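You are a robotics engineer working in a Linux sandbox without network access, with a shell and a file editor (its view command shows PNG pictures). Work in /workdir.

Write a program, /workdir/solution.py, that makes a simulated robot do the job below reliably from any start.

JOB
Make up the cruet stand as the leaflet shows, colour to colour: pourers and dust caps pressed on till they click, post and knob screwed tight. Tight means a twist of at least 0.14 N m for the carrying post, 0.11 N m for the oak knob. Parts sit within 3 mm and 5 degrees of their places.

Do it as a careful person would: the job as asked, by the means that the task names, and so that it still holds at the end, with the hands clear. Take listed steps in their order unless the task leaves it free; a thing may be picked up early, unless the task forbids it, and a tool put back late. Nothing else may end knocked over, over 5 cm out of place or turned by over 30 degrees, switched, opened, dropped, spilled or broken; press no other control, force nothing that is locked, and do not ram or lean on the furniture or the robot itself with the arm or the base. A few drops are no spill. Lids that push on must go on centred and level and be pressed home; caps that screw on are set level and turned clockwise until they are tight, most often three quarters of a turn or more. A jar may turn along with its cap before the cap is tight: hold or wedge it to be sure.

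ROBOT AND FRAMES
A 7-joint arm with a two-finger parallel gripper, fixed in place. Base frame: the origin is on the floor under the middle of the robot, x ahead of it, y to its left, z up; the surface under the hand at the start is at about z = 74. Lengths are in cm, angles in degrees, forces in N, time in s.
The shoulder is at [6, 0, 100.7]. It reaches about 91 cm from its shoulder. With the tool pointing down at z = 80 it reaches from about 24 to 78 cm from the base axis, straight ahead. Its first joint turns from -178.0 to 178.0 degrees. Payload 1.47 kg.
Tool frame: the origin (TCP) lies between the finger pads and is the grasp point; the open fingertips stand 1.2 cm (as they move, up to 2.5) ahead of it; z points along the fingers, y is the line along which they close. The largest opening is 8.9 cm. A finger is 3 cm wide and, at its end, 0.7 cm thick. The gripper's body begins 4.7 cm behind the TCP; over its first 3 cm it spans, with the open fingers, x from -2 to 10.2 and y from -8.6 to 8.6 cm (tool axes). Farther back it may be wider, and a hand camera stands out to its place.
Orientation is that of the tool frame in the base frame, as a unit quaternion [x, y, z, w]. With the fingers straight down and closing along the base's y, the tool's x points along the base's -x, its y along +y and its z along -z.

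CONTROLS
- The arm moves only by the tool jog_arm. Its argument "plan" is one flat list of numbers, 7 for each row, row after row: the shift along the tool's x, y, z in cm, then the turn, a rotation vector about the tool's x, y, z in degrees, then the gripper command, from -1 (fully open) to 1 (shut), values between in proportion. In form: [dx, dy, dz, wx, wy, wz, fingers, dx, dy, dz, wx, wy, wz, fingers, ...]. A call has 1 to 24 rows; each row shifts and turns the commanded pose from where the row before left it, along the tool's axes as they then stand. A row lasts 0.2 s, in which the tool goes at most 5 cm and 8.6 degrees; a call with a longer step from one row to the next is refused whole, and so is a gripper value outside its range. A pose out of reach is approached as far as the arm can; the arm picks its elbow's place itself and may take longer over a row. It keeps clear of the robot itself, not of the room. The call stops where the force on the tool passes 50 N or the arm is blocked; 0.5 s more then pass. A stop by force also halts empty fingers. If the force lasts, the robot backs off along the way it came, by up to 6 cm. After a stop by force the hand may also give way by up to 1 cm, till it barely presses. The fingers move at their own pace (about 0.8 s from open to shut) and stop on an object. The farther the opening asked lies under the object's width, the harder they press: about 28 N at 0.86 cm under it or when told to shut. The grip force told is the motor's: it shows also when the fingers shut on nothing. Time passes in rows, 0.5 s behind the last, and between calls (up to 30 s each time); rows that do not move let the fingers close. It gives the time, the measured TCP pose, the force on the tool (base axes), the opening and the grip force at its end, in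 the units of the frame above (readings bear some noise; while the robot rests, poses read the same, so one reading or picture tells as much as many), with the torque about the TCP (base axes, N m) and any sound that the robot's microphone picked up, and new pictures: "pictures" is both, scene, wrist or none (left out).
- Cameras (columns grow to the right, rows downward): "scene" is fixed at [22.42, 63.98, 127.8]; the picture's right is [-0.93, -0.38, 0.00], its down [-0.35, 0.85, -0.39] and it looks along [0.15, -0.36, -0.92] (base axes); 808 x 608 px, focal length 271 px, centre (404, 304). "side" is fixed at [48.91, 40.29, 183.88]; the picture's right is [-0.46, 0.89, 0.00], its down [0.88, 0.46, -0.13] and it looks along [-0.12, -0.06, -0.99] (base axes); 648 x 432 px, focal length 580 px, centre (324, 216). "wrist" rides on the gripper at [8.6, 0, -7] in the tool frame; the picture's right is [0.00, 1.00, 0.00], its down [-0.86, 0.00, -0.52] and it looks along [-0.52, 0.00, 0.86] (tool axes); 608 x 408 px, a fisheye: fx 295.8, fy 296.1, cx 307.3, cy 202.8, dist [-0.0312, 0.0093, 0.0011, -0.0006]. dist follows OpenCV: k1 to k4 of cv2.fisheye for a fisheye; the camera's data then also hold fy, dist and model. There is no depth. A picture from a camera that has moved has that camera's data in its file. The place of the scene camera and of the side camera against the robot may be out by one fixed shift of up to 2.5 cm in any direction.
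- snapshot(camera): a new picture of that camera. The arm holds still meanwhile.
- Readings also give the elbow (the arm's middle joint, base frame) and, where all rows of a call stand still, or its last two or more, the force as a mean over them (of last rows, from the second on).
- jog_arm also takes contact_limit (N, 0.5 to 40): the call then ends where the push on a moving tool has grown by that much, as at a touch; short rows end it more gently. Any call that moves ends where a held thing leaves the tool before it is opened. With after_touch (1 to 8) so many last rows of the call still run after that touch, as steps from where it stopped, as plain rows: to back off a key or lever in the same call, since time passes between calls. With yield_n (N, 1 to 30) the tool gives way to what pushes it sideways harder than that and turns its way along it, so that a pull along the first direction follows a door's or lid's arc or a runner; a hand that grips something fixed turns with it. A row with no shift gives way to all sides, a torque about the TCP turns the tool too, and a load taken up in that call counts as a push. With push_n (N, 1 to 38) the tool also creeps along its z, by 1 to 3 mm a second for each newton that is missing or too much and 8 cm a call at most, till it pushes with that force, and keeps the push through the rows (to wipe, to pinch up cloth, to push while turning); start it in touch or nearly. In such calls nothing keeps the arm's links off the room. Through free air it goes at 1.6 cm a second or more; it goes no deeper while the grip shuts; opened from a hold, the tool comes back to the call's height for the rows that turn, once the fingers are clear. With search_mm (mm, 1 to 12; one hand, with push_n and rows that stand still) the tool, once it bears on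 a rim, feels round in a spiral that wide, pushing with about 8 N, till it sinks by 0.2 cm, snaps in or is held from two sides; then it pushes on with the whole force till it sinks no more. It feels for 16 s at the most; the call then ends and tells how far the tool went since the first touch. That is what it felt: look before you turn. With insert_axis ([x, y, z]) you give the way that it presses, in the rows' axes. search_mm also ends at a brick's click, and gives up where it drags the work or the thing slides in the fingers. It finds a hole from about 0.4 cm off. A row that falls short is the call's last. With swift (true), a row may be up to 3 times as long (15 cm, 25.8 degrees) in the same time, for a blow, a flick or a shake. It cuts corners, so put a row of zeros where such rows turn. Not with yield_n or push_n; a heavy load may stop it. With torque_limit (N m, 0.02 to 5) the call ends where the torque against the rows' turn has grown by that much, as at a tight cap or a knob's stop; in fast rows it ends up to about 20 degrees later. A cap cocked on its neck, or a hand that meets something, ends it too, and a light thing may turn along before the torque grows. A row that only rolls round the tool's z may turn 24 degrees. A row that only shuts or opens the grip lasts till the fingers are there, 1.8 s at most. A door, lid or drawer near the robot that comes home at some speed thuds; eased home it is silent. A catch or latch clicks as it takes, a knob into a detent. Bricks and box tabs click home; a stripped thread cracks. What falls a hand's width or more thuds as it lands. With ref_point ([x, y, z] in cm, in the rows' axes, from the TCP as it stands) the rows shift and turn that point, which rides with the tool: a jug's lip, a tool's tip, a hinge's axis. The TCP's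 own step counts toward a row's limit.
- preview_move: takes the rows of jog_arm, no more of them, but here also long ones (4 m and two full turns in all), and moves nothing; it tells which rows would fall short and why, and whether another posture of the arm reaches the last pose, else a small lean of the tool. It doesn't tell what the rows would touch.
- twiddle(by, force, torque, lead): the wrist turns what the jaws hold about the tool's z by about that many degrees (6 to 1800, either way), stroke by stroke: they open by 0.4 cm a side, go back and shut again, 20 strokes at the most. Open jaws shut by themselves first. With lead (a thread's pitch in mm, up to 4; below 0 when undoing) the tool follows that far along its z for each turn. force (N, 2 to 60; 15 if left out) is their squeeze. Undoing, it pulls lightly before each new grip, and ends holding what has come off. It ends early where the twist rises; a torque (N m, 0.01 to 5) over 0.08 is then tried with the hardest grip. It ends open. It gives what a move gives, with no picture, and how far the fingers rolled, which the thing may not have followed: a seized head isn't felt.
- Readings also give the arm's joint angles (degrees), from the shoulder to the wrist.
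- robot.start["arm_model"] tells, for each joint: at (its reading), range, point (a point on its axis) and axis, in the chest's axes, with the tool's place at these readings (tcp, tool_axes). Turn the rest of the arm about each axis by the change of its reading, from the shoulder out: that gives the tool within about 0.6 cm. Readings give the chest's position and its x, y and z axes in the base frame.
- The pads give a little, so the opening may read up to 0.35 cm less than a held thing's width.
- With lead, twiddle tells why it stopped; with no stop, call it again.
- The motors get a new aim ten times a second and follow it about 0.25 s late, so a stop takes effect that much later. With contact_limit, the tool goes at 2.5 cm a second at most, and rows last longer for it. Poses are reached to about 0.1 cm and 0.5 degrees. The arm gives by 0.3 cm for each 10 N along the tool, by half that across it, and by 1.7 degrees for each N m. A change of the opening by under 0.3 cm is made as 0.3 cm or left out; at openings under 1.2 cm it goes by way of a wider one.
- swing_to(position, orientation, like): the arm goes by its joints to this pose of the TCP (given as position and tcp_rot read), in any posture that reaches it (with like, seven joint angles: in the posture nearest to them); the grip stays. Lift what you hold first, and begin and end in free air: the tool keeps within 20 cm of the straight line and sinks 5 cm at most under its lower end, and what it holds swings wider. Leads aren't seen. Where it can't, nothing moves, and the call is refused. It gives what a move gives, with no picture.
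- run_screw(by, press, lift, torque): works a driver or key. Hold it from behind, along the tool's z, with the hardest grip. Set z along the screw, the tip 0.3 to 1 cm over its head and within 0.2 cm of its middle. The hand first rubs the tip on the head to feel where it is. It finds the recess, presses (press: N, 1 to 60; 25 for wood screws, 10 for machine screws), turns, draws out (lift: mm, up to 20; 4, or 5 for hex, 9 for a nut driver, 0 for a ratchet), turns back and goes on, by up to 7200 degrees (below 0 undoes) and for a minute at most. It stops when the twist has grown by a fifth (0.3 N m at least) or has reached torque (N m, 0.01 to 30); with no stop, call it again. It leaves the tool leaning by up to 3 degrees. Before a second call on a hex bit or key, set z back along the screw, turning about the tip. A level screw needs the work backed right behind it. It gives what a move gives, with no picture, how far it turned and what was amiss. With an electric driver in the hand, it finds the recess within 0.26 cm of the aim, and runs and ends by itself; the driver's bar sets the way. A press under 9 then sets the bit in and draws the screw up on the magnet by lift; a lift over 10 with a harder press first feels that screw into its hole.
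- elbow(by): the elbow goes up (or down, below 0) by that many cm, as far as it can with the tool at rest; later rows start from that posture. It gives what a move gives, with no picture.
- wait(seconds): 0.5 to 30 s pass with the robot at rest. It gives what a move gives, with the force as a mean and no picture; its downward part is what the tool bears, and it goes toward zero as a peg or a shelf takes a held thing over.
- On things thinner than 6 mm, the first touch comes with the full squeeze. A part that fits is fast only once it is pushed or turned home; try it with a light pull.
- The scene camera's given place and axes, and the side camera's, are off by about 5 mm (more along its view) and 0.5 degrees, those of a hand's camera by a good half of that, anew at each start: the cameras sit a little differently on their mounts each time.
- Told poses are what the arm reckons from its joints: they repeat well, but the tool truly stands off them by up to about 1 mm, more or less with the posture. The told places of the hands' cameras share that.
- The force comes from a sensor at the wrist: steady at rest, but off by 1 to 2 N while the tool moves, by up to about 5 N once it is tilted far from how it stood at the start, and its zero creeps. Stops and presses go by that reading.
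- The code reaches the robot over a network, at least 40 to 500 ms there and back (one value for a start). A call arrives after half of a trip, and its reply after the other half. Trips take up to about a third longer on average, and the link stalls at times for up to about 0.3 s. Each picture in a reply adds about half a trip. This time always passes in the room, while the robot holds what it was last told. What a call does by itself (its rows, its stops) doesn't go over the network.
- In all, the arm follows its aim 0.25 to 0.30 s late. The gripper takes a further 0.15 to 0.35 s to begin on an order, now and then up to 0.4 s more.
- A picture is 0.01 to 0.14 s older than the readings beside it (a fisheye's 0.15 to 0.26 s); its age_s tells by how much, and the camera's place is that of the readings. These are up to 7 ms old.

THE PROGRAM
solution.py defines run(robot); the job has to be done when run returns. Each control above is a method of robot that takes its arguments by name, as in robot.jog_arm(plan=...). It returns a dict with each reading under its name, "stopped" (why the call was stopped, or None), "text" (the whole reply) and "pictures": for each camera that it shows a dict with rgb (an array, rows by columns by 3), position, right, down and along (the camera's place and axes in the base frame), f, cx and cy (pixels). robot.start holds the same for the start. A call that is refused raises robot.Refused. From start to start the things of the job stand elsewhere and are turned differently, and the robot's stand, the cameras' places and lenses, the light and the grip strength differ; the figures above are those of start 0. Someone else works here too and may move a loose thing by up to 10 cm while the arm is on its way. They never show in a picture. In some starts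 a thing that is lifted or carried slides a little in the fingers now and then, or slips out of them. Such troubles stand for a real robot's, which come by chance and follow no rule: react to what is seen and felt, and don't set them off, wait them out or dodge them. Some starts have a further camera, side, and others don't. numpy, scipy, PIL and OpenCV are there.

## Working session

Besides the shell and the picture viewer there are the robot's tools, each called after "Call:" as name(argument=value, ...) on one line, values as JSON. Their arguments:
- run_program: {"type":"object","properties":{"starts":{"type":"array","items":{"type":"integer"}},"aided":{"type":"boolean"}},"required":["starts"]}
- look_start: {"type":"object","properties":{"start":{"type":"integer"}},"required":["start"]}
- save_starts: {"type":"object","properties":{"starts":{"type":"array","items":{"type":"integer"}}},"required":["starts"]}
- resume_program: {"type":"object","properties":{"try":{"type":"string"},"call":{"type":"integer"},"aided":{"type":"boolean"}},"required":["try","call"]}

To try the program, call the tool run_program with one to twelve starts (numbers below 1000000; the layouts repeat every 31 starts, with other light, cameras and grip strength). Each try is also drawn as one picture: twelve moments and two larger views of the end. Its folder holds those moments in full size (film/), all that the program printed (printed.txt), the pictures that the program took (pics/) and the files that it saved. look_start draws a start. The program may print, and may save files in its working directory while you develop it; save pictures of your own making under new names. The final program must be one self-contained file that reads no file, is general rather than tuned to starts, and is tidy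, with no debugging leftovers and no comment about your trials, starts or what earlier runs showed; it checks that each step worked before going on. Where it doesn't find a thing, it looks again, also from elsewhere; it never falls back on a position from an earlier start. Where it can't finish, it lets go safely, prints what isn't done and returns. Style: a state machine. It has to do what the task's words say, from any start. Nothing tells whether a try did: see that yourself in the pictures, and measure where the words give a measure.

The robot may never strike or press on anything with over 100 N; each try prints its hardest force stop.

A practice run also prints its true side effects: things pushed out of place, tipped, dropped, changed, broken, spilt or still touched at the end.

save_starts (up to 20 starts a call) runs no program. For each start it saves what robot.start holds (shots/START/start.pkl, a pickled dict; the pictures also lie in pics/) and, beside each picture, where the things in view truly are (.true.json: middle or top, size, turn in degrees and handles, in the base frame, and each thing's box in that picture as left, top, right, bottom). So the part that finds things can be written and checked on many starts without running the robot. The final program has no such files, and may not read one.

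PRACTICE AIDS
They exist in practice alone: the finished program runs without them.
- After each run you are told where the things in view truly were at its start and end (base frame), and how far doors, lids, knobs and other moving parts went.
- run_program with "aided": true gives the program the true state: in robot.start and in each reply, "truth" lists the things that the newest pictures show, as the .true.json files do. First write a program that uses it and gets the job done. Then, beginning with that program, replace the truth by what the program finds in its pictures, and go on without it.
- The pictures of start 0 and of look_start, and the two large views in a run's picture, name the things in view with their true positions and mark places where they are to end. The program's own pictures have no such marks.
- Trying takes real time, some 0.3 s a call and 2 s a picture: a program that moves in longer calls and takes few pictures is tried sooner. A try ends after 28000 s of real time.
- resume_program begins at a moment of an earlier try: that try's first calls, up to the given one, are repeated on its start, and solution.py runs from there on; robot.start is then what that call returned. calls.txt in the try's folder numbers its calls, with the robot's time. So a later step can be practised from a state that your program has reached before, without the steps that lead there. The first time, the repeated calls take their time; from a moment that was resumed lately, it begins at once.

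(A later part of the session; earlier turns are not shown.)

```bash
cd /workdir && cat src/d_room.py src/e_table.py src/f_arm.py
```

```text
# ---------------------------------------------------------------- room to move in
# A pose is (x, y, z, twist, pitch). At twist 0 the camera is on the side away from the
# shoulder; pitch tips the fingers towards the camera's side.

SHOULDER = np.array([6.0, 0.0, 100.7])
UPPER_ARM, FOREARM, STRETCH, FOLD = 29.8, 35.1, 63.9, 17.0
LEAST_PITCH, MOST_PITCH = -41, 71
MAST, MAST_RADIUS = np.array([-10.5, 16.5]), 3.0
MAST_AZIMUTH = 105     # further left, the forearm passes the robot's mast only with the elbow swung right
OPEN = 8.88
FINGERTIP = 2.5        # ahead of the TCP, with the fingers nearly shut
MARGIN = 0.4           # the least room in which to take or fit a part
CAMERA = np.array([8.6, 0.0, -7.0])


def azimuth(points):
    """The bearing of points from the shoulder."""
    points = np.asarray(points, float)
    return np.degrees(np.arctan2(points[..., 1] - SHOULDER[1], points[..., 0] - SHOULDER[0]))


def pose_at(point, twist=0.0, pitch=0.0):
    return np.array([*point[:3], twist, pitch], float)


def raised(pose, by):
    return pose + [0, 0, by, 0, 0]


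def shifted(poses, by):
    """The poses moved along the table, with the hand turned as before."""
    moved = poses + [*by, 0, 0]
    moved[..., 3] += azimuth(moved) - azimuth(poses)
    return moved


def tool_axes(poses):
    """The tool's x, y and z, as columns, at each pose."""
    yaw, pitch = np.radians(azimuth(poses) - poses[..., 3]), np.radians(poses[..., 4:5])
    level = np.stack([np.cos(yaw), np.sin(yaw), 0 * yaw], -1)
    return np.stack([level * np.cos(pitch) + UP * np.sin(pitch), np.cross(-UP, level),
                     level * np.sin(pitch) - UP * np.cos(pitch)], -1)


def between(a, b, step):
    """Poses from a (left out) to b, at most step cm and 8 degrees apart."""
    angle = abs(b[3] - a[3]) + abs(b[4] - a[4]) + 1.3 * abs(wrap(azimuth(b) - azimuth(a)))
    count = max(1, math.ceil(np.linalg.norm(b[:3] - a[:3]) / step), math.ceil(angle / 8.0))
    return a + np.outer(np.arange(1, count + 1) / count, b - a)


def hand_balls(width):
    """Balls (x, y, z, radius) in the tool's frame that cover the hand."""
    half = width / 2
    tip = math.sqrt(5.7 ** 2 - (half - 0.8) ** 2) - 3.18
    balls = [(9.2, 0, -7.6, 2.4), (6.3, 0, -10.5, 1.5), (0, 0, -10.5, 3.8), (0, 0, -14.5, 4.6),
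             (-4.5, 0, -14.5, 3.0), (0, 0, -20, 4.8), (0, 0, -25, 5.0)]
    for s in (1, -1):
        balls += [(0, 1.8 * s, -6.9, 2.3), (0, s * (half + 2.4), -5.6, 2.0), (0, s * (half / 2 + 3.6), -9, 1.8),
                  (0, s * (half + 1.0), tip - 3.6, 1.6), (0, s * (half + 0.45), tip - 0.5, 0.55)]
        balls += [(x, s * (half + 0.45), tip - back, 0.55) for x in (-1, 1) for back in (0.5, 1.7)]
    return np.array(balls, float)


def block(centre, radius, top, half=(0, 0), yaw=0):
    """An obstacle: an upright cylinder, or a box with half sides."""
    return (centre[0], centre[1], radius, top, *half, math.cos(math.radians(yaw)), math.sin(math.radians(yaw)))


def distance(blocks, points):
    """From each point to the nearest block."""
    x, y, radius, top, half_x, half_y, c, s = np.array(blocks, np.float32).reshape(-1, 8).T
    points = points.astype(np.float32)
    dx, dy = points[..., :1] - x, points[..., 1:2] - y
    u, v = np.maximum(abs(dx * c + dy * s) - half_x, 0), np.maximum(abs(dy * c - dx * s) - half_y, 0)
    aside, above = np.maximum(np.sqrt(u * u + v * v) - radius, 0), np.maximum(points[..., 2:] - top, 0)
    return np.sqrt(np.min(aside * aside + above * above, -1, initial=1e4))


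class Space:
    """Tells how much room the arm has, with its opening and its load, and finds ways."""

    def __init__(self, blocks, walls, width, load=()):
        self.blocks, self.walls = np.array(blocks), walls
        self.hand = hand_balls(width)
        self.load = np.array(load, float).reshape(-1, 4)

    def room(self, poses):
        """The least clearance at each pose; negative where the pose is out of reach."""
        axes, tcp = tool_axes(poses), poses[:, :3]
        along, out = axes[:, :, 2], at_height(-SHOULDER, 0) + tcp * [1, 1, 0]
        wrist = tcp - 24.7 * along - 7.6 * unit(out - along * np.sum(out * along, 1, keepdims=True))
        span = np.linalg.norm(wrist - SHOULDER, axis=1, keepdims=True)
        line = (wrist - SHOULDER) / span
        part = (span ** 2 + UPPER_ARM ** 2 - FOREARM ** 2) / (2 * span)
        rise = np.sqrt(np.maximum(UPPER_ARM ** 2 - part ** 2, 0))
        elbow = SHOULDER + part * line + rise * unit(UP - line * line[:, 2:])
        balls = np.vstack([self.hand, self.load])
        centres = np.concatenate([tcp[:, None] + balls[:, :3] @ axes.transpose(0, 2, 1),
                                  wrist[:, None] + np.linspace(0, 0.84, 7)[:, None] * (elbow - wrist)[:, None]], 1)
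        radii = np.concatenate([balls[:, 3], [6.0] + [5.2] * 6])
        things = np.minimum(distance(self.blocks, centres), self.walls(centres)) - radii
        table = (centres[..., 2] - radii - TABLE)[:, radii > 1]
        mast = (np.linalg.norm(centres[..., :2] - MAST, axis=2) - MAST_RADIUS - radii)[:, :len(balls) + 1]
        reach = np.column_stack([STRETCH - span, span - FOLD, np.linalg.norm(out, axis=1) - 20,
                                 poses[:, 4] - LEAST_PITCH, MOST_PITCH - poses[:, 4]])
        return np.hstack([things, table, mast, MARGIN + 4 * reach]).min(1)

    def way(self, start, goal, height_cost=0.0, margin=2.0):
        """The corners of a way from start to goal that keeps this margin, except near its ends; or None.

        Where there is no room at its beginning, it first leads straight up.
        """
        lifts = np.array([raised(start, by) for by in range(9)])
        start = lifts[np.minimum(self.room(lifts), 0).argmax()]
        ends = np.array([start, goal])
        tight = np.maximum(self.room(ends), -2)

        def clear(pairs):
            runs = [between(a, b, 2.0) for a, b in pairs]
            poses = np.vstack(runs)
            from_ends = np.linalg.norm(poses[:, None, :3] - ends[:, :3], axis=2)
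            need = np.min(tight + 0.04 * margin ** 2 * from_ends, 1, initial=margin)
            spare = self.room(poses) - need
            return np.minimum.reduceat(spare, np.cumsum([0] + [len(r) for r in runs[:-1]])) > -0.15

        def cost(a, b):
            length = np.linalg.norm(b[..., :3] - a[..., :3], axis=-1) + 0.5 * abs(b[..., 3] - a[..., 3]) / 8
            return length * (1 + height_cost * ((a[..., 2] + b[..., 2]) / 2 - TABLE))

        sides = []
        for end in ends:
            out, left = heading(azimuth(end)), heading(azimuth(end) + 90)
            levels = [z for z in {end[2], *ends[:, 2], end[2] + 3, end[2] + 8, 101, 107, 115} if z >= end[2]]
            corners = [pose_at(at_height(end[:3] + a * out + b * left, z), *end[3:])
                       for a in (0, 7, -7, -16, -27) for b in (0, 10, -10) for z in levels]
            sides.append(np.array(corners)[clear([(end, c) for c in corners])])
        first, last = sides
        order = np.argsort(cost(start, first)[:, None] + cost(first[:, None], last) + cost(last, goal), axis=None)
        for batch in np.array_split(order, len(order) // 25 + 1):
            pairs = [(first[i // len(last)], last[i % len(last)]) for i in batch]
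            for pair in itertools.compress(pairs, clear(pairs) if pairs else ()):
                return [start, *pair, goal]
        return None


# ---------------------------------------------------------------- what is on the table

class Table:
    """Where the base, the rack, the leaflet and the parts are, as last seen."""

    def __init__(self):
        self.base = self.rack = self.leaflet = self.held = None
        self.sides = (0.0, 0.0)
        self.homes = []
        self.parts = [Part(POST), *(Part(kind, colour) for kind in (CRUET, COLLAR, POURER, CAP) for colour in COLOURS),
                      Part(KNOB)]

    def of(self, kind, colour=None):
        return next(p for p in self.parts if p.kind is kind and p.colour == colour)

    def waiting(self, *kinds):
        """The parts of these kinds that are neither fitted nor held."""
        return [p for p in self.parts if p.kind in kinds and not p.fitted and p is not self.held]

    def due(self):
        """The kind of part that the leaflet asks for next, or None."""
        return next((p.kind for p in self.parts if not p.fitted), None)

    def column(self, part):
        """The part and all others that belong over the same spot of the base."""
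        return [p for p in self.parts if p is part or (p.fitted and p.colour == part.colour)]

    def place_for(self, part):
        """Where the part's foot is to end."""
        well = turn(self.base[2] * UP) @ WELLS[part.colour] if part.colour else 0
        return at_height(self.base, part.kind.seat) + well

    def at_place(self, part):
        """Whether the part is in or on its place, though it may not be home."""
        place = self.place_for(part)
        return gap(part.foot, place) < 1.5 and part.foot[2] > place[2] - 0.5

    def furniture(self, sunk=0.0):
        """The blocks of the base and the rack."""
        blocks = [block(self.base, 0, BASE_TOP - sunk, (8.7, 8.7), self.base[2])]
        if self.rack is not None:
            blocks.append(block(self.rack + 9.5 * heading(self.rack[2]), 0, 77.1 - sunk, (12.1, 2.8), self.rack[2]))
        return blocks

    def blocks(self, skip=(), sunk=0.0):
        return self.furniture(sunk) + [block for p in self.parts if p.foot is not None and p not in (self.held, *skip)
                                       for block in p.blocks()]

    def walls(self, points):
        """From each point to the leaflet or the wall behind it."""
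        foot, angle = self.leaflet
        depth, aside = (points - foot) @ heading(angle), (points - foot) @ heading(angle + 90)
        before = ((points[..., 2] - TABLE) * LEAFLET_SLOPE - depth) / math.hypot(1, LEAFLET_SLOPE)
        sheet = np.hypot(np.maximum(before, 0), np.maximum(abs(aside) - 21.5, 0))
        return np.minimum(sheet, 18 - depth)

    def bounds(self, points):
        """The same, with the two ends of the work place."""
        aside = (points - self.leaflet[0]) @ heading(self.leaflet[1] + 90)
        return np.min([self.walls(points), aside - self.sides[0], self.sides[1] - aside], 0)

    def space(self, width, load=(), skip=(), sunk=0.0):
        return Space(self.blocks(skip, sunk), self.bounds, width, load)

    def shows(self, view, point, skip=()):
        """Whether a point is within reach and no known thing hides it."""
        sight = point + np.arange(0, 25, 0.7)[:, None] * unit(view.origin - point)
        return (20 < gap(point, SHOULDER) < 92 and self.walls(sight[:6]).min() > 0
                and distance(self.blocks(skip), sight).min() > 0)

    def free_spots(self):
        """Clear spots, best first. They lie between places where parts stood, and so on the table."""
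        spots = np.array([a + share * (b - a) for a, b in itertools.combinations(self.homes, 2)
                          for share in (0.25, 0.5, 0.75)])
        clear = np.minimum(distance(self.blocks(), spots), self.bounds(spots))
        inwards = spots @ heading(self.leaflet[1])
        score = (np.minimum(clear, 12) + np.minimum(inwards - inwards.min(), 12)
                 - 0.3 * abs(np.linalg.norm((spots - SHOULDER)[:, :2], axis=1) - 52))
        chosen = []
        for i in np.argsort(-score):
            if clear[i] > 4 and azimuth(spots[i]) < MAST_AZIMUTH and all(gap(spots[i], s) > 6 for s in chosen):
                chosen.append(spots[i])
        return chosen

    def move_base(self, base):
        """Takes the base's new place and, if it has really moved, that of all that stands on it."""
        moved = gap(base, self.base) > 0.4 or abs(wrap(base[2] - self.base[2])) > 3
        for part in self.parts:
            if part.fitted and moved:
                arm = part.foot - at_height(self.base, 0)
                part.foot = at_height(base, 0) + turn((base[2] - self.base[2]) * UP) @ arm
        self.base = base

    def see_base(self, view):
        """Checks the base's place in a picture; tells whether it was seen."""
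        for attempt in range(2):
            guess = spot_base(view) if attempt else self.base
            if guess is not None:
                reaches = (7, 4, 2) if attempt else (4, 2, 2)
                base, found = settle(lambda p: rings(view, p), guess, [0.5, 0.5, 2], reaches)
                if np.sort(found)[-3:].mean() > 0.3:
                    self.move_base(base)
                    return True
        return False

    def see_rack(self, views):
        """Finds the rack, and so the post, by the row of pourers; tells whether it was seen."""
        inside = [p for p in self.waiting(POURER, POST) if p.racked]
        pourers = [p for p in inside if p.kind is POURER]

        def slotted(part, rack):
            return part.at(at_height(rack + RACK[part.colour] * heading(rack[2]), part.kind.rest))

        def fit(guess):
            rack, found = settle(lambda r: [slotted(p, r).item(view) for p in pourers for view in views],
                                 guess, [0.4, 0.4, 2], (4, 2))
            return np.sort(found.reshape(len(pourers), -1))[:, -2:].mean(), rack

        score, rack = fit(self.rack) if self.rack is not None and pourers else (0, None)
        for view in views if score < POURER.likeness else ():
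            row = [(RACK[p.colour], seen.foot) for p in pourers
                   for seen, found in spot(p, view, lambda point, _: self.shows(view, point, inside)) if found > 0.25]
            for (a, first), (b, second) in itertools.product(row, row):
                if (b > a or len(pourers) == 1) and abs(gap(first, second) - (b - a)) < 0.6:
                    yaw = bearing(second - first) if b > a else self.rack[2]
                    score, rack = max((score, rack), fit(at_height(first - a * heading(yaw), yaw)), key=lambda f: f[0])
            if score > 1.3 * POURER.likeness:
                break
        if score >= POURER.likeness:
            self.rack = rack
            for part in inside:
                part.adopt(slotted(part, rack))
        return score >= POURER.likeness

    def see_part(self, part, views, near=None):
        """Searches the pictures for a loose part, anywhere or near a point; tells whether it was seen."""
        sightings = []
        # From afar, a collar has nearly the outline of the knob.
        doubles = [p.foot for p in self.waiting(COLLAR) if p.foot is not None and part.kind is KNOB]

        def plausible(point, floor):
            return ((near is None or gap(point, near) < 14) and self.shows(view, point, [part])
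                    and all(gap(point, foot) > 3 for foot in doubles)
                    and (floor == TABLE or distance(self.furniture(), at_height(point, TABLE)) == 0)
                    and (part.astray or all(gap(point, seen.foot) > 0.8 for seen, _ in sightings)))

        for view in views:
            for guess, found in spot(part, view, plausible):
                if found > 0.8 * part.kind.likeness:
                    seen, _ = locate(guess, views, 0.3, float(guess.raised))
                    sightings.append((seen, agreement(seen, views)))
        sightings = [(seen, score - 0.01 * max(gap(seen.foot, self.base) - 25, 0)) for seen, score in sightings
                     if score > part.kind.likeness]
        if sightings:
            part.adopt(max(sightings, key=lambda sighting: sighting[1])[0])
        return bool(sightings)

    def see_astray(self, part, views, near=None):
        """The same, for a part that may have fallen."""
        known, part.astray = part.astray, True
        seen = bool(part.shape) and self.see_part(part, views, near)
        part.astray = known or seen
        return seen

    def confirm(self, part, views):
        """Fits a part where it is thought to be; tells whether the pictures show it there."""
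        rack_seen = part.racked and self.see_rack(views)
        if not part.shape:
            return rack_seen
        seen, found = locate(part, views, 0.2 if part.racked else 0.4)
        if found.max() > part.kind.likeness:
            part.adopt(seen)
        return found.max() > part.kind.likeness

    def identify(self, views):
        """Finds the parts whose places aren't known, the large ones first."""
        for kind in (CRUET, POURER, POST, COLLAR, KNOB, CAP):
            for part in self.waiting(kind):
                if part.foot is None and part.racked:
                    self.see_rack(views)
                elif part.foot is None and part.shape:
                    self.see_part(part, views)

    def fence(self, margin):
        """Widens the work place to this margin beyond the outermost parts."""
        foot, angle = self.leaflet
        aside = (np.array([SHOULDER] + [p.foot for p in self.parts if p.foot is not None]) - foot) @ heading(angle + 90)
        self.sides = (min(self.sides[0], aside.min() - margin), max(self.sides[1], aside.max() + margin))

    def update(self, view):
        """Follows the parts that stand on the table in a new picture."""
        unseen = []
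        for part in self.waiting(CRUET, KNOB, COLLAR, CAP):
            if part.foot is not None and not part.astray:
                seen, found = locate(part, [view])
                if found[0] <= part.kind.likeness:
                    unseen.append(part)
                elif np.linalg.norm(seen.foot - view.origin) < 30 or gap(seen.foot, part.foot) > 0.5:
                    part.adopt(seen)
        for part in unseen:
            self.see_part(part, [view], part.foot)


# ---------------------------------------------------------------- the arm

class Arm:
    """Moves the hand through poses and keeps the latest readings."""

    def __init__(self, robot):
        self.robot = robot
        self.fingers = -1.0
        self.fix = np.zeros(6)
        self.heard = ""
        self.elbow_right = False
        self.take(robot.start)

    def take(self, reply):
        """Takes over the readings of a reply."""
        self.reply = reply
        self.position = np.array(reply["position"], float)
        self.axes = Rotation.from_quat(reply["tcp_rot"]).as_matrix()
        self.width, self.push = reply["width"], reply["ft_force"][2]
        self.joints = np.array(reply["joint angles"], float)
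        self.heard += str(reply.get("heard") or "")
        self.fell_short = "out of reach" in reply["text"]
        twist = azimuth(self.position) - bearing(self.axes[:, 1]) - 90
        pitch = math.degrees(math.asin(self.axes[2, 0]))
        self.pose = pose_at(self.position, self.joints[6] + wrap(twist - self.joints[6]), pitch)
        return reply

    def jog(self, rows, pictures="none", **options):
        """Runs rows of six numbers; tells whether they ran to their end."""
        for begin in range(0, len(rows), 24):
            plan = [float(v) for row in rows[begin:begin + 24] for v in (*row, self.fingers)]
            shown = pictures if begin + 24 >= len(rows) else "none"
            if self.take(self.robot.jog_arm(plan=plan, pictures=shown, **options))["stopped"] or self.fell_short:
                return False
        return True

    def follow(self, corners, step=4.0, rest=0, **options):
        """Goes straight from corner to corner, then rests for some rows."""
        rows, pose, place, axes = [], self.pose, self.position, self.axes
        for corner in corners:
            if np.allclose(corner, pose):
                continue
            rows += [np.zeros(6)] * bool(rows)
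            for pose in between(pose, corner, step):
                spin = Rotation.from_matrix(axes.T @ tool_axes(pose)).as_rotvec(degrees=True)
                count = math.ceil(np.linalg.norm(spin) / 8.5 + 1e-9)
                for _ in range(count):
                    rows.append([*(pose[:3] - place) @ axes / count, *spin / count])
                    axes = axes @ turn(spin / count)
                place = pose[:3]
        return self.jog(rows + [np.zeros(6)] * rest, **options)

    def rise(self, by):
        self.follow([raised(self.pose, by)], 1.2)

    def tug(self, by, free):
        """Rises a little. If the pull grows well beyond the free reading, it comes back and tells so."""
        start = self.position
        for step in (0.35, by - 0.35):
            self.jog([[*step / 2 * UP @ self.axes, 0, 0, 0]] * 2 + [np.zeros(6)])
            if self.push < free - 5:
                self.jog([[*(start - self.position) @ self.axes, 0, 0, 0], np.zeros(6)])
                return True
        return False

    def trim(self, pose, tip=np.zeros(3), within=0.05):
        """Corrects the pose until a point that rides with the tool is in its place."""
        for _ in range(3):
            miss = pose[:3] + tool_axes(pose) @ tip - self.position - self.axes @ tip
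            if np.linalg.norm(miss[:2]) < within and abs(miss[2]) < 2 * within:
                break
            self.jog([[*miss @ self.axes, 0, 0, 0], np.zeros(6)])

    def set_fingers(self, width, now=True):
        self.fingers = float(np.clip(1 - 2 * width / OPEN, -1, 1))
        if now:
            self.jog([np.zeros(6)])

    def bear_down(self, most):
        """Presses straight down in small steps, up to a force; tells whether something clicked."""
        start = self.position
        for _ in range(14):
            if "snap" in self.heard or self.push > most or self.position[2] < start[2] - 0.6:
                break
            step = at_height(start - self.position, -0.2)
            self.jog([[*step @ self.axes / 2, 0, 0, 0]] * 2 + [np.zeros(6)])
        return "snap" in self.heard

    def ease(self):
        """Backs off until the hand no longer presses down."""
        start = self.position
        for _ in range(4):
            if self.push < 4 or self.position[2] > start[2] + 0.1:
                break
            self.jog([[*at_height(start - self.position, 0.035 * self.push) @ self.axes, 0, 0, 0], np.zeros(6)])

    def look(self):
        """The picture that came with the last move, or a new one."""
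        pictures = self.reply.pop("pictures", None) or {}
        if "wrist" not in pictures:
            pictures = self.robot.snapshot(camera="wrist")["pictures"]
        return View(pictures["wrist"], self.fix)

    def swing_elbow(self, right=False):
        """Brings the elbow upright, or out to the right; the hand must be in free air."""
        like = np.array([azimuth(self.position), self.joints[1], 0, self.joints[3], 0, self.joints[5], self.pose[3]])
        if right:
            like[1] = 45
            like += (-45, 0, 80, 0, -45, 0, 10)
        self.elbow_right = right
        try:
            self.take(self.robot.swing_to(position=self.reply["position"], orientation=self.reply["tcp_rot"],
                                          like=like.tolist()))
        except self.robot.Refused:
            self.take(self.robot.elbow(by=15))
```

```bash
cd /workdir && cat src/g_grip.py; sed -n 1,250p src/h_job.py
```

```text
# ---------------------------------------------------------------- ways to hold a part

TWISTS = np.arange(-130.0, 131.0, 10.0)
PITCHES = (0, 4, 8, 12, 16, 20, 25, 30, 35, 40)
ODD_PITCHES = (-30, -25, -20, -10, 0, 10, 20, 35, 50, 60)     # from end to end of what the table allows
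SLACK = 1.8            # by how much the fingers open wider than a part
DETOUR = 16            # the cost of setting a part down to take it again


@dataclass
class Grip:
    """How a part lies in the hand."""

    kind: Kind
    waist: np.ndarray      # in the tool's frame
    pitch: float           # of the hand when the part is upright
    tilt: float = 0        # of the part towards the camera's side, as it was taken
    width: float = 0
    sure: bool = True

    @classmethod
    def planned(cls, kind, pitch=0, tilt=0):
        """The grip at this pitch, with the part's waist in the middle of the pads."""
        depth = min(kind.width / 2 - 0.15, 1.2) if tilt % 180 else kind.waist - kind.hold
        s, c = abs(math.sin(math.radians(pitch))), math.cos(math.radians(pitch))
        chord = min(depth / max(s, 1e-6), 3)
        waist = [math.copysign(1.5 - chord / 2, -pitch), 0, FINGERTIP - (depth - chord / 2 * s) / c]
        return cls(kind, np.array(waist), pitch + tilt, tilt, kind.width)

    @property
    def up(self):
        return turn([0, -self.pitch, 0]) @ -UP

    @property
    def foot(self):
        return self.waist - self.kind.waist * self.up

    @property
    def balls(self):
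        """Balls in the tool's frame that cover the part, even if it has slid down."""
        return [(*self.foot + (height - slide) * self.up, radius)
                for height, radius in self.kind.balls for slide in ((0,) if self.sure else (0, 2, 4))]

    @property
    def stances(self):
        """The tilts at which the part can be set down from this grip, best first."""
        tilts = [side * tilt for tilt in self.kind.tilts for side in (1, -1)] if self.sure else []
        tilts = [t for t in tilts if ODD_PITCHES[0] - 2 < self.pitch - t < ODD_PITCHES[-1] + 2]
        return [*dict.fromkeys(tilts + [self.tilt])]

    def poses(self, waist, twists, tilt=0):
        """The hand's poses with the part's waist at this point."""
        poses = np.array([pose_at(waist, twist, self.pitch - tilt) for twist in twists])
        for _ in range(3):
            poses[:, :3] = waist - tool_axes(poses) @ self.waist
        return poses

    def pose(self, foot, twist):
        """The hand's pose with the part upright on this point."""
        return self.poses(foot + self.kind.waist * UP, [twist])[0]


@dataclass
class Pick:
    """A plan to take a part."""

    cost: float
    grip: Grip
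    twist: float
    opening: float

    def pose(self, part):
        return self.grip.poses(part.waist, [self.twist], self.grip.tilt)[0]


def drawn_back(poses, kind):
    """The poses with the fingers drawn back from over a part."""
    back = np.zeros_like(poses)
    back[..., :3] = max(6.0, kind.length - kind.hold + 2.6) * tool_axes(poses)[..., 2]
    return poses - back


def over_table(poses):
    """How high the fingertips' lower corners are over the table."""
    axes = tool_axes(poses)
    return poses[..., 2] + FINGERTIP * axes[..., 2, 2] - 1.5 * abs(axes[..., 2, 0]) - TABLE


class Planner:
    """Chooses grips and twists that leave the arm room."""

    def __init__(self, table):
        self.table = table
        self.barred = np.zeros((0, 5))

    def bar(self, pose):
        """Keeps later plans away from a pose that the arm didn't get to."""
        self.barred = np.vstack([self.barred, pose])

    def best(self, space, poses, kind, lift, liked=0.0, bonus=0.0):
        """The cost and the pose, among these, with the most room to come, to go and to lift a part."""
        back = drawn_back(poses, kind)
        rooms = bonus + np.min([space.room(p) for p in (poses, (poses + back) / 2, back, raised(poses, lift))], 0)
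        barred = np.all(abs(poses[:, None] - self.barred) < (15, 15, 15, 15, 6), 2).any(1)
        costs = 3 / np.clip(rooms, 0.1, 2.5) + (abs(poses[:, 3] - liked) + abs(poses[:, 3])) / 250
        costs[(rooms < MARGIN) | barred | (abs(poses[:, 3]) > TWISTS.max())] = np.inf
        return costs.min(), poses[costs.argmin()]

    def fit(self, part, grip, liked=0.0):
        """The cost and the twist to put a part in its place."""
        kind = part.kind
        if not (grip.sure and LEAST_PITCH < grip.pitch < MOST_PITCH):
            return np.inf, liked
        space = self.table.space(kind.width + SLACK, skip=self.table.column(part))
        poses = grip.poses(self.table.place_for(part) + kind.waist * UP, TWISTS)
        cost, pose = self.best(space, poses, kind, kind.entry - kind.seat + 2.0, liked)
        return cost, pose[3]

    def pick(self, part):
        """The best way to take a part, if possible such that it can go straight on.

        Where there is too little room, the fingers open less and may brush against small loose parts.
        """
        table, kind = self.table, part.kind
        skip = table.column(part) if table.at_place(part) else [part]
        small = [p for p in table.waiting(COLLAR, POURER, CAP, KNOB) if not p.racked]
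        for slack, ignored, bonus in ((SLACK, [], 0.0), (0.8, small, 0.5)):
            space = table.space(kind.width + slack, skip=skip + ignored, sunk=0.8 * part.raised)
            pitches, picks = ODD_PITCHES if part.tilt else PITCHES + ODD_PITCHES[:4] * (bonus > 0), []
            for pitch, tilt in itertools.product(pitches, {part.tilt, -part.tilt}):
                grip = Grip.planned(kind, pitch, tilt)
                twists = [wrap(azimuth(part.waist) - part.yaw + 180 * (tilt < 0))] if part.lies else TWISTS
                onward, liked = self.fit(part, grip)
                cost, pose = self.best(space, grip.poses(part.waist, twists, tilt), kind, part.lift, liked, bonus)
                cost += min(onward, DETOUR + abs(grip.stances[0]) / 5) + abs(pitch) / 8
                picks.append(Pick(cost, grip, pose[3], kind.width + slack))
            best = min(picks, key=lambda pick: pick.cost)
            if best.cost < np.inf:
                break
        return best

    def parking(self, part, grip):
        """Where to set a part down so that it is best taken again: the hand's pose and the part as it will rest."""
        kind, options = part.kind, []
        space = self.table.space(kind.width + SLACK)
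        for tilt, spot in itertools.product(grip.stances, self.table.free_spots()[:6]):
            waist = spot + (kind.foot_height(tilt) + kind.waist * math.cos(math.radians(tilt))) * UP
            poses = grip.poses(waist, TWISTS, tilt)
            poses[:, 2] += np.maximum(0.1 - over_table(poses), 0)
            for some in np.array_split(poses, 9 if tilt % 180 else 1):
                cost, pose = self.best(space, some, kind, 5.0)
                if cost < np.inf:
                    yaw = azimuth(pose) - pose[3] + 180 * (tilt < 0)
                    rest = part.at(waist - kind.waist * tipped(abs(tilt), yaw)[:, 2], abs(tilt), yaw)
                    options.append((self.pick(rest).cost, pose, rest))
            if any(cost < DETOUR for cost, _, _ in options):
                break
        if not options:
            raise Trouble(f"no room to set down {part}")
        return min(options, key=lambda option: option[0])[1:]

    def dragging(self, part):
        """How to draw a boxed-in part aside with the shut fingers: the hand's pose, and the shift.

        The fingers bear on the part's top, or behind a pourer's flange.
        """
        table, options = self.table, []
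        if part.racked or part.kind is CRUET:
            raise Trouble(f"no room to take {part}")
        top = at_height(part.waist, max(block[3] for block in part.blocks()))
        space, others = table.space(0, skip=[part]), table.blocks(skip=[part])
        poses = np.vstack([Grip(part.kind, np.array([-1.5 * np.sign(pitch), 0, FINGERTIP]), pitch).poses(top, TWISTS)
                           for pitch in (0, 15, -15, 30, -30)])
        angles = (0, 20, -20, 180, 160, 200) if part.lies else range(0, 360, 30)
        for angle, length in itertools.product(angles, (3, 6, 10)):
            steps = np.outer(np.linspace(0, length, 6), heading(part.yaw + angle))
            clear = np.minimum(distance(others, part.waist + steps), table.walls(part.waist + steps))
            starts = shifted(poses, -2.0 * (part.kind is POURER) * unit(steps[-1]))
            rooms = np.min([space.room(shifted(starts, step)) for step in steps], 0)
            if clear.min() > min(clear[0], 3) - 0.2 and rooms.max() > 0:
                cost = min(self.pick(part.at(part.foot + 0.8 * steps[-1], part.tilt, part.yaw)).cost, 60)
                scores = np.minimum(rooms, 1) * (1 - abs(starts[:, 4]) / 100 - abs(starts[:, 3]) / 1000)
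                options.append((cost + length / 2 - min(clear[-1], 4), starts[scores.argmax()], steps[-1]))
        if not options:
            raise Trouble(f"no room to take {part}")
        return min(options, key=lambda option: option[0])[1:]

    def pushing(self, part, top, liked):
        """The pose with the shut fingers on a point, or None."""
        poses = np.array([pose_at(top + FINGERTIP * UP, twist) for twist in TWISTS])
        cost, pose = self.best(self.table.space(0, skip=self.table.column(part)), poses, part.kind, 3.0, liked)
        return pose if cost < np.inf else None


# ---------------------------------------------------------------- the job

# Bearing from the base's, distance from the shoulder and pitch, for a look at the whole work place.
LOOKOUTS = ((0, 46, 35), (32, 46, 35), (28, 35, 15), (-8, 35, 15), (-42, 35, 15), (-32, 46, 35))
# Steps aside, nearest first, for a part that comes down on a rim.
HOPS = sorted((0.14 * np.array([i + j % 2 / 2, 0.87 * j]) for i in range(-4, 5) for j in range(-2, 3)),
              key=lambda hop: math.hypot(hop[0] / 1.4, hop[1]))[:21]


class Job:
    """The state machine. Each state is a method that returns the next one."""

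    def __init__(self, robot):
        self.robot, self.arm, self.table = robot, Arm(robot), Table()
        self.planner = Planner(self.table)
        self.part = self.pick = self.grip = self.twist = self.target = None
        self.offsets = {}
        self.tries = Counter()

    def run(self):
        """Goes from state to state, and tells at the end what isn't done."""
        state = self.survey
        while state:
            try:
                state = state()
            except Slipped:
                state = self.slipped
            except (Trouble, self.robot.Refused) as trouble:
                if isinstance(trouble, Stuck) and len(self.planner.barred) < 20:
                    state = {self.take: self.approach, self.insert: self.carry}.get(state, state)
                else:
                    print(f"Stopping: {trouble}")
                    state = None if state == self.finish else self.finish
        for part in self.table.parts:
            if not part.fitted:
                print(f"Not done: {part}")

    def count(self, what, limit):
        """Counts another go at something with the present part."""
        self.tries[self.part, what] += 1
        if self.tries[self.part, what] > limit:
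            raise Trouble(f"{self.part}: too many goes to {what}")
        return self.tries[self.part, what]

    # ---- moving

    def space(self):
        if self.table.held:
            return self.table.space(self.grip.width, self.grip.balls)
        return self.table.space(max(self.arm.width, (1 - self.arm.fingers) * OPEN / 2))

    def move(self, goal, **options):
        """Goes to a pose by a clear way, low if it carries something; tells whether it got there."""
        arm, held = self.arm, self.table.held
        ways = (self.space().way(arm.pose, goal, 0.1 if held else 0.0, margin) for margin in (2.0, 1.0, 0.5))
        way = next(filter(None, ways), None)
        arrived = way is not None and arm.follow(way, 3.0 if held else 4.5, rest=2, **options)
        self.feel()
        if way is not None and arm.reply["stopped"]:
            arm.rise(5)
        return arrived

    def set_elbow(self, right=False):
        """Changes the arm's posture, high above the table."""
        point = at_height(SHOULDER + 56 * heading(min(azimuth(self.arm.pose), 92)), 108)
        if not self.move(pose_at(point, *self.arm.pose[3:]) if self.table.held else pose_at(point)):
            self.arm.rise(max(106 - self.arm.position[2], 0))
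        self.arm.swing_elbow(right)
        self.feel()

    def face(self, point):
        """Brings the elbow to where it belongs for work at a point."""
        right = azimuth(point) > MAST_AZIMUTH
        if right != self.arm.elbow_right or (not right and abs(self.arm.joints[2]) > 35):
            self.set_elbow(right)

    def travel(self, goal, **options):
        """Goes to a pose, in another posture if the present one doesn't reach it."""
        for go in range(3):
            if self.move(goal, **options):
                return
            if go == 2 or not self.arm.fell_short:
                break
            self.set_elbow(azimuth(goal) > 75 and not self.arm.elbow_right)
        self.planner.bar(goal)
        raise Stuck("the arm doesn't get to where it has to go")

    # ---- looking

    def look_from(self, pose):
        self.travel(pose, pictures="wrist")
        return self.arm.look()

    def vantage(self, pose, point, margin=MARGIN):
        """This pose, or one higher or further back, from which the camera sees a point at a slant."""
        back = -heading(azimuth(pose) - pose[3])
        poses = np.array([pose_at(pose[:3] + shift * back + up * UP, *pose[3:])
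                          for up in (0, 4, 8, 12, 17, 22) for shift in range(0, 17, 2)])
        sight = point - poses[:, :3] - tool_axes(poses) @ CAMERA
        x, _, z = np.einsum("ni,nij->jn", sight, tool_axes(poses))
        good = (np.hypot(*sight.T[:2]) > 5.5) & (-z < x) & (x < 0.05 * z) & (self.space().room(poses) > margin)
        return poses[good.argmax()]

    def look_at(self, point, twists=(-120, -40, 40, 120)):
        """Pictures of a point from several sides, each taken when it is asked for. A held cruet stays upright."""
        pitches = [self.grip.pitch] if self.table.held and self.part.kind is CRUET else [0, 30]
        for twist in twists:
            over = point + 11 * UP - 2 * heading(azimuth(point) - twist)
            poses = np.array([self.vantage(pose_at(over, twist, pitch), point, 2.5) for pitch in pitches])
            for pose in poses[self.space().room(poses) > 2.5][:1]:
                if self.move(pose, pictures="wrist"):
                    yield self.arm.look()

    def look_round(self, middle, shift=0):
        """Pictures of the whole work place, from above all that stands there."""
        views = []
        self.arm.set_fingers(OPEN, now=False)
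        for angle, radius, pitch in LOOKOUTS:
            angle += middle + shift
            beyond = max(angle - MAST_AZIMUTH, 0)
            point = SHOULDER + (radius + shift / 3) * heading(angle - beyond)
            self.arm.follow([pose_at(at_height(point, 108), -1.5 * beyond, pitch)], 4.5, rest=2, pictures="wrist")
            if self.arm.reply["stopped"]:
                raise Trouble(f"the arm was stopped: {self.arm.reply['stopped']}")
            views.append(self.arm.look())
        return [views[i] for i in (0, 1, 5, 2, 3, 4)]

    def see_held(self, view):
        """Whether the part lies in the fingers as it was taken. Its middle also shows where the camera sits."""
        arm, kind = self.arm, self.part.kind
        if not kind.shape or (kind.shape.painted and gap(view.origin, self.held_foot()) < 7):
            return True
        tilt, yaw = self.grip.pitch - arm.pose[4], bearing(arm.axes[:, 1]) + 90

        def scene(p):
            waist = arm.position + arm.axes @ (self.grip.waist + p[:3])
            return [self.part.at(waist - kind.waist * tipped(tilt + p[3], yaw)[:, 2], tilt + p[3], yaw).item(view)]

        change, (found,) = settle(scene, np.zeros(4), [0.4, 0.1, 0.6, 6], (10, 6, 3, 2))
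        if found > 0.45:
            arm.fix = arm.fix - [0.6 * change[1], 0, 0, 0, 0, 0]
            view.correct(arm.fix)
        return found > 0.2 * kind.likeness

    def aim(self, view):
        """Where the part's foot has to go, by the base and what already stands in its well."""
        target = self.table.place_for(self.part)
        below = [p for p in self.table.column(self.part) if p.fitted]
        if not below:
            return target
        guide = below[-1] if below[-1].kind is POURER else below[0]
        if guide.kind is not POST:
            seen, found = locate(guide, [view], 0.2)
            if found[0] > 0.7 * guide.kind.likeness:
                guide.adopt(seen)
        return at_height(guide.foot, target[2])

    def sits(self, views):
        """Whether the pictures show a cruet or a collar down in its place."""
        part = self.part
        seen, found = locate(part, views, 0.3, 0.5)
        return found.max() > 0.6 * part.kind.likeness and abs(seen.foot - part.foot).max() < 0.45

    # ---- holding

    def held_foot(self):
        return self.arm.position + self.arm.axes @ self.grip.foot

    def feel(self):
        """Makes sure that what the hand holds is still there."""
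        left = "left the tool" in str(self.arm.reply.get("stopped"))
        if self.table.held and (left or abs(self.arm.width - self.grip.width) > 0.28):
            raise Slipped

    def let_go(self, slack=SLACK):
        """Opens the fingers and draws back for a look."""
        kind = self.part.kind
        self.arm.ease()
        self.arm.set_fingers(max(kind.width + slack, self.arm.width))
        self.table.held = None
        self.arm.follow([drawn_back(self.arm.pose, kind)], 2.0, rest=2, pictures="wrist")
        return self.arm.look()

    def set_down(self):
        """Lowers the part until it touches, and lets go."""
        self.arm.follow([raised(self.arm.pose, 0.05 - over_table(self.arm.pose))], 0.25, contact_limit=3)
        self.let_go()

    # ---- states

    def survey(self):
        """Finds the base, the leaflet and the parts, and how the camera sits on the hand."""
        arm, table = self.arm, self.table
        guesses = [spot_base(View(picture)) for picture in self.robot.start["pictures"].values()]
        middles = [azimuth(guess) for guess in guesses if guess is not None][:1]
        arm.follow([pose_at(at_height(SHOULDER + 38 * heading(azimuth(arm.pose)), 112), arm.pose[3])])
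        for middle in middles + [azimuth(arm.pose) + 40, 90]:
            arm.follow([pose_at(at_height(SHOULDER + 52 * heading(min(middle, 92)), 110))], 4.5)
            arm.swing_elbow()
            views = self.look_round(middle)
            guesses = [guess for guess in map(spot_base, views) if guess is not None]
            if guesses and abs(azimuth(guesses[0]) - middle) > 20:
                views = self.look_round(azimuth(guesses[0]))
            if guesses:
                break
        else:
            raise Trouble("the base wasn't found")
        table.base, arm.fix, _ = calibrate(views, guesses[0])
        table.leaflet = spot_leaflet(views[:3], table.base)
        table.identify(views)
        table.fence(12.5)
        views += self.look_at(at_height(table.base, BASE_TOP))
        table.base, arm.fix, _ = calibrate(views, table.base)
        for view in views:
            view.correct(arm.fix)
        for part in table.parts:
            part.foot = None
        table.identify(views)
        table.fence(12.5)
        table.homes = [at_height(place, TABLE) for place in (table.base, *(p.foot for p in table.parts))
                       if place is not None]
        return self.choose

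    def search(self):
        """Looks over the whole work place for the part, from other places each time."""
        part, table = self.part, self.table
        go = self.count("find it", 7)
        self.set_elbow()
        views = self.look_round(azimuth(table.base), (0, 12, -9, 6, -4, 9, -12)[go - 1])
        for view in views:
            table.update(view)
        table.identify(views)
        if part.foot is None and not part.astray and go > 1:
            table.see_astray(part, views)
        table.fence(8)
        return self.inspect if part.astray and part.foot is not None else self.choose

    def inspect(self):
        """Looks from several sides at where the part should be, to see where and how it rests."""
        part, table = self.part, self.table
        self.count("see how it rests", 12)
        expected, placed = replace(part), table.at_place(part)
        self.face(part.waist)
        self.arm.set_fingers(OPEN, now=False)
        views = list(self.look_at(part.waist))
        if views and placed and part.kind in (CRUET, COLLAR) and self.sits(views):
            part.fitted = True
            return self.choose
```

```bash
cd /workdir && sed -n 251,500p src/h_job.py; ls runs/042_start95 runs/042_start95/film runs/042_start95/pics | head -150 | tr '\n' ' '; cat dev.py
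```

```text
        undisturbed = views and not (placed or part.astray) and table.confirm(part, views)
        seen = undisturbed or table.see_astray(part, views, part.waist)
        if seen and (gap(part.waist, expected.waist) > 0.8 or part.kind is not table.due()):
            return self.choose
        if seen or placed or (part.astray and not part.shape):
            self.pick = self.planner.pick(part)
            return self.take
        part.foot = None
        return self.search

    def choose(self):
        """Takes up the next step of the leaflet, beginning with the part that is easiest to get at."""
        due = self.table.due()
        if due is None:
            return self.finish
        for self.part in self.table.parts:
            if self.part.foot is None and (self.part.kind is due or self.tries[self.part, "find it"] < 2):
                return self.search
        self.part = min(self.table.waiting(due), key=lambda part: self.planner.pick(part).cost)
        return self.approach

    def approach(self):
        """Goes over the part and sees that it is still there."""
        part, table = self.part, self.table
        self.count("reach it", 14)
        expected, self.pick = replace(part), self.planner.pick(part)
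        if self.pick.cost == np.inf:
            return self.drag
        self.face(part.waist)
        self.arm.set_fingers(self.pick.opening, now=False)
        pose = drawn_back(self.pick.pose(part), part.kind)
        view = self.look_from(self.vantage(pose, part.foot + 6 * UP) if part.kind is CRUET else pose)
        table.update(view)
        table.fence(8)
        if not table.confirm(part, [view]):
            return self.inspect
        self.pick.twist -= part.lies * wrap(part.yaw - expected.yaw)
        return self.approach if gap(part.waist, expected.waist) > 0.8 else self.take

    def take(self):
        """Grips the part and lifts it clear."""
        arm, part, pick = self.arm, self.part, self.pick
        if pick.cost == np.inf:
            return self.drag
        pose = pick.pose(part)
        back = drawn_back(pose, part.kind)
        arm.set_fingers(pick.opening, now=False)
        if np.any(abs(arm.pose - back) > (1.2, 1.2, 1.2, 12, 3)):
            self.travel(back)
        if arm.follow([back, pose], 2.0, contact_limit=5) or arm.pose[2] < pose[2] + 0.4:
            arm.trim(pose, within=0.07)
            arm.set_fingers(0)
        if abs(arm.width - pick.grip.width) > 0.3:
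            self.let_go(pick.opening - part.kind.width)
            if self.count("grip it", 8) > 1:
                self.planner.bar(pose)
            if self.table.at_place(part):
                part.foot, part.astray = at_height(part.foot, TABLE), True
            part.astray = not part.racked
            return self.inspect
        self.grip = replace(pick.grip, waist=(part.waist - arm.position) @ arm.axes * [1, 0, 1],
                            pitch=arm.pose[4] + pick.grip.tilt, width=arm.width)
        self.table.held, self.twist = part, pick.twist
        if part.kind.torque and self.table.at_place(part) and arm.tug(0.7, arm.push):
            return self.screw
        arm.rise(part.lift)
        self.feel()
        return self.carry

    def drag(self):
        """Draws a part that is boxed in to where the fingers get round it."""
        arm, part = self.arm, self.part
        self.count("get at it", 5)
        pose, shift = self.planner.dragging(part)
        arm.set_fingers(0, now=False)
        self.travel(raised(pose, 2.0))
        arm.trim(raised(pose, 2.0))
        if not arm.follow([raised(pose, -over_table(pose) - 0.2)], 0.15, contact_limit=2.5):
            arm.follow([], rest=4, push_n=4)
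            arm.follow([shifted(arm.pose, shift)], 0.5, push_n=4)
            part.foot, part.astray = part.foot + shift, True
        arm.rise(2)
        return self.inspect

    def carry(self):
        """Brings the part over its place, and looks at both."""
        part, table = self.part, self.table
        self.count("bring it", 14)
        cost, self.twist = self.planner.fit(part, self.grip, self.twist)
        if cost == np.inf:
            return self.park
        place = table.place_for(part)
        well = at_height(place, BASE_TOP)
        views = self.look_at(well, (self.twist, -120, -40, 40, 120))
        if abs(self.grip.pitch) < 18:
            over = self.grip.pose(at_height(place, part.kind.entry + 2), self.twist)
            views = itertools.chain([self.look_from(over)], views)
        for view in views:
            if not self.see_held(view):
                self.grip.sure = False
                return self.park
            table.update(view)
            if table.see_base(view):
                break
        else:
            raise Trouble("the base wasn't found")
        if gap(table.place_for(part), place) > 0.8:
            return self.carry
        self.target = self.aim(view)
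        return self.insert

    def insert(self):
        """Lowers the part into its place; if it stands on a rim, tries again a little to the side."""
        arm, part, kind = self.arm, self.part, self.part.kind
        over = self.grip.pose(at_height(self.target, kind.entry + 2), self.twist)
        if np.any(abs(arm.pose - over) > (1.2, 1.2, 1.2, 5, 3)):
            self.travel(over)
        across = np.array([unit(arm.axes[:, 0] * [1, 1, 0]), arm.axes[:, 1]])
        habit, rim, free = (kind.name, round(self.grip.pitch / 30)), kind.entry, arm.push
        for hop in HOPS:
            offset = self.offsets.get(habit, 0) + hop
            above = self.grip.pose(at_height(self.target + offset @ across, rim + 0.3), self.twist)
            if arm.follow([above], 1.0, rest=1, contact_limit=4):
                arm.trim(above, self.grip.foot)
            arm.heard = ""
            steps = [0.07] * 10 + [(kind.entry - kind.seat + 0.2) / 14] * 14
            touched = not arm.jog([[*-step * UP @ arm.axes, 0, 0, 0] for step in steps], contact_limit=2.5)
            self.feel()
            if not touched:
                break
            reached = self.held_foot()[2]
            rim = max(rim, reached)
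            if reached < rim - 0.4 * (kind.entry - kind.seat) or arm.tug(rim + 0.35 - reached, free):
                self.offsets[habit] = offset - 0.3 * hop
                part.adopt(part.at(self.target))
                part.astray = False
                return self.screw if kind.torque else self.press if kind.clicks else self.check
        arm.rise(over[2] - arm.pose[2])
        return self.carry if self.count("get it in", 5) % 2 else self.park

    def press(self):
        """Pushes the part home as it is held."""
        return self.check if self.arm.bear_down(0.8 * self.arm.reply["gripper_force"]) else self.push

    def push(self):
        """Pushes the part home with the shut fingers on its top."""
        arm, kind = self.arm, self.part.kind
        if self.table.held:
            self.let_go()
        top = self.planner.pushing(self.part, at_height(self.target, kind.seat + kind.length), arm.pose[3])
        if top is None:
            return self.inspect
        arm.set_fingers(0, now=False)
        self.travel(raised(top, 3.0))
        arm.trim(raised(top, 3.0))
        arm.follow([raised(top, -0.5)], 0.3, contact_limit=4)
        if arm.bear_down(32) or (arm.push > 32 and abs(arm.position[2] - top[2]) < 0.5):
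            return self.check
        self.let_go()
        return self.inspect

    def screw(self):
        """Takes the part squarely and turns it until it is tight."""
        arm, kind = self.arm, self.part.kind
        arm.ease()
        arm.set_fingers(kind.width + 1.0)
        self.table.held = None
        pose = Grip.planned(kind).pose(at_height(self.part.foot, kind.seat + kind.turns * kind.lead / 10), arm.pose[3])
        arm.follow([pose], 1.0, rest=1)
        arm.trim(pose)
        rolled = 0
        for _ in range(4):
            reply = arm.take(self.robot.twiddle(by=1200, force=15, torque=kind.torque, lead=kind.lead))
            rolled += reply["fingers rolled"]
            if "torque asked for" in reply["text"]:
                if rolled > 0.6 * 360 * kind.turns:
                    self.target = at_height(arm.position, kind.seat)
                    return self.check
                # Tight so soon, it is cocked on its thread.
                arm.take(self.robot.twiddle(by=-rolled - 360, force=30, lead=-kind.lead))
                break
        self.count("screw it tight", 3)
        self.let_go()
        return self.inspect

    def check(self):
        """Lets go and sees that the part sits in its place, unless a click or the twist has told so."""
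        part = self.part
        view = self.let_go()
        part.foot = at_height(self.target, part.kind.seat)
        part.fitted = part.kind not in (CRUET, COLLAR) or self.sits([view])
        if not part.fitted:
            return self.inspect
        self.table.update(view)
        return self.choose

    def park(self):
        """Sets the part down on a clear spot, to take it again with a better grip."""
        part = self.part
        self.count("set it down", 8)
        pose, rest = self.planner.parking(part, self.grip)
        self.travel(raised(pose, 1.5 if self.grip.sure else 5.0))
        self.set_down()
        part.adopt(rest)
        part.astray = True
        return self.inspect

    def slipped(self):
        """Finds out whether the part has only moved in the fingers or has left them."""
        arm, part = self.arm, self.part
        self.count("keep hold of it", 8)
        arm.jog([np.zeros(6)] * 3)
        if arm.width > 0.4:
            self.grip.sure, self.grip.width = False, arm.width
            arm.rise(3)
            return self.park
        self.table.held = None
        place = self.table.place_for(part)
        part.adopt(part.at(place if gap(self.held_foot(), place) < 1.5 else at_height(self.held_foot(), TABLE)))
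        part.astray = not self.table.at_place(part)
        arm.set_fingers(part.kind.width + SLACK)
        arm.rise(5)
        return self.inspect

    def finish(self):
        """Sets down what the hand holds and takes it clear of everything."""
        arm = self.arm
        if self.table.held:
            with suppress(Slipped, Trouble):
                self.move(raised(self.planner.parking(self.part, self.grip)[0], 5.0))
            self.set_down()
        home = pose_at(at_height(SHOULDER + 38 * heading(azimuth(arm.pose)), 112), arm.pose[3])
        if self.table.leaflet is None or not self.move(home):
            arm.rise(max(home[2] - arm.position[2], 0))


def run(robot):
    Job(robot).run()
runs/042_start95: calls.txt film film.png pics printed.txt solution.py  runs/042_start95/film: 00_0s.png 01_30s.png 02_59s.png 03_139s.png 04_211s.png 05_264s.png 06_312s.png 07_390s.png 08_458s.png 09_572s.png 10_673s.png 11_882s.png  runs/042_start95/pics: 000_scene.json 000_scene.png 000_side.json 000_side.png 000_wrist.json 000_wrist.png 005_wrist.json 005_wrist.png 006_wrist.json 006_wrist.png 008_wrist.json 008_wrist.png 009_wrist.json 009_wrist.png 010_wrist.json 010_wrist.png 012_wrist.json 012_wrist.png 015_wrist.json 015_wrist.png 016_wrist.json 016_wrist.png 017_wrist.json 017_wrist.png 019_wrist.json 019_wrist.png 023_wrist.json 023_wrist.png 028_wrist.json 028_wrist.png 044_wrist.json 044_wrist.png 047_wrist.json 047_wrist.png 052_wrist.json 052_wrist.png 057_wrist.json 057_wrist.png 058_wrist.json 058_wrist.png 064_wrist.json 064_wrist.png 072_wrist.json 072_wrist.png 073_wrist.json 073_wrist.png 078_wrist.json 078_wrist.png 084_wrist.json 084_wrist.png 087_wrist.json 087_wrist.png 092_wrist.json 092_wrist.png 100_wrist.json 100_wrist.png 101_wrist.json 101_wrist.png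 105_wrist.json 105_wrist.png 110_wrist.json 110_wrist.png 111_wrist.json 111_wrist.png 117_wrist.json 117_wrist.png 122_wrist.json 122_wrist.png 123_wrist.json 123_wrist.png 127_wrist.json 127_wrist.png 133_wrist.json 133_wrist.png 134_wrist.json 134_wrist.png 138_wrist.json 138_wrist.png 146_wrist.json 146_wrist.png 147_wrist.json 147_wrist.png 152_wrist.json 152_wrist.png 166_wrist.json 166_wrist.png 167_wrist.json 167_wrist.png 171_wrist.json 171_wrist.png 186_wrist.json 186_wrist.png 187_wrist.json 187_wrist.png 192_wrist.json 192_wrist.png 205_wrist.json 205_wrist.png 206_wrist.json 206_wrist.png 210_wrist.json 210_wrist.png 225_wrist.json 225_wrist.png 226_wrist.json 226_wrist.png 230_wrist.json 230_wrist.png 241_wrist.json 241_wrist.png 242_wrist.json 242_wrist.png 246_wrist.json 246_wrist.png 260_wrist.json 260_wrist.png 261_wrist.json 261_wrist.png 265_wrist.json 265_wrist.png 279_wrist.json 279_wrist.png 280_wrist.json 280_wrist.png 284_wrist.json 284_wrist.png 296_wrist.json import glob,os
from tools import *
for f in sorted(glob.glob('/workdir/src/[a-z]_*.py')): exec(compile(open(f).read(),f,'exec'))
def wrist(run): return sorted(n[:-4] for n in os.listdir(f'/workdir/runs/{run}/pics') if n.endswith('wrist.png'))
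def crop(items,k=4,pad=14,size=300,reach=3,tintmap=False):
    view=items[0][0]
    E=[find_edges(*it,reach) for it in items]
    Q=[view.project(e[0]@it[4].T+it[3]) for e,it in zip(E,items)]
    A=np.vstack(Q); c=(A.max(0)+A.min(0))/2; h=(A.max(0)-A.min(0)).max()/2+pad; k=size/2/h
    M=np.array([[k,0,size/2-k*c[0]],[0,k,size/2-k*c[1]]])
    src=np.clip(view.rgb*200,0,255).astype(np.uint8) if not tintmap else np.dstack([np.clip(view.tint(items[0][2])*255,0,255).astype(np.uint8)]*3)
    im=cv2.warpAffine(src,M,(size,size),flags=cv2.INTER_CUBIC)
    for e,q in zip(E,Q):
        for p in q: cv2.circle(im,tuple(np.round(p*k+M[:,2]).astype(int)),1,(255,0,255),-1)
        for p in e[2][e[3]]: cv2.circle(im,tuple(np.round(p*k+M[:,2]).astype(int)),1,(0,255,255),-1)
    return im
def runs(*pre): return sorted((os.path.basename(d) for p in pre for d in glob.glob(f'/workdir/runs/{p}_*')),key=lambda r:int(r.split('start')[1]))
def num(r): return int(r.split('start')[1])
def tr(r):
    f=f'/workdir/runs/{r}/truth.json'
    L=truth(num(r)%31)+(json.load(open(f)) if os.path.exists(f) else []); out=[]
    for t in L:
        if not any(t['name']==o['name'] and np.abs(np.subtract(t['centre'],o['centre'])).max()<0.3 for o in out): out.append(t)
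    return out
def tbase(T):
    b=[t for t in T if 'base' in t['name']][0]; return np.array([*b['centre'][:2],b['yaw']])
np.set_printoptions(suppress=True,linewidth=200)
FIX=pickle.load(open('/workdir/fixes.pkl','rb'))
def views(r): return [View(pic(r,n),FIX[r]) for n in wrist(r) if n[:3]!='000']
CR={'olive oil cruet':'green','rice vinegar cruet':'blue','wine vinegar cruet':'red','sunflower oil cruet':'yellow'}
FIX.update({'003_start0':FIX['008_start0'],'007_start2':FIX['009_start2'],'007_start7':FIX['008_start7']})
def states(r): return pickle.load(open(f'/workdir/runs/{r}/states.pkl','rb'))
def state(r,t):
    S=[s for s in states(r) if s['time']<=t+0.06][-1]; tb=Table(); vars(tb).update(S['table'])
    for p,d in zip(tb.parts,S['parts']): vars(p).update(d)
    tb.held=None if S['held'] is None else tb.parts[S['held']]
    return S,tb
def timed(r):
    """(time, picture name) for the wrist pictures, by matching their order with the log of pictures"""
    return pickle.load(open(f'/workdir/runs/{r}/looks.pkl','rb'))
def near_pic(r,point,k=0,lo=0):
    L=[]
    for n in wrist(r):
        c=json.load(open(f'/workdir/runs/{r}/pics/{n}.json')); ax=np.array([c['right'],c['down'],c['along']])
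        tcp=np.array(c['position'])-8.6*(-0.86*ax[1]-0.52*ax[2])+7*(-0.52*ax[1]+0.86*ax[2])
        if int(n[:3])>=lo and np.linalg.norm(tcp-point)<2.5: L.append(n)
    return L
```

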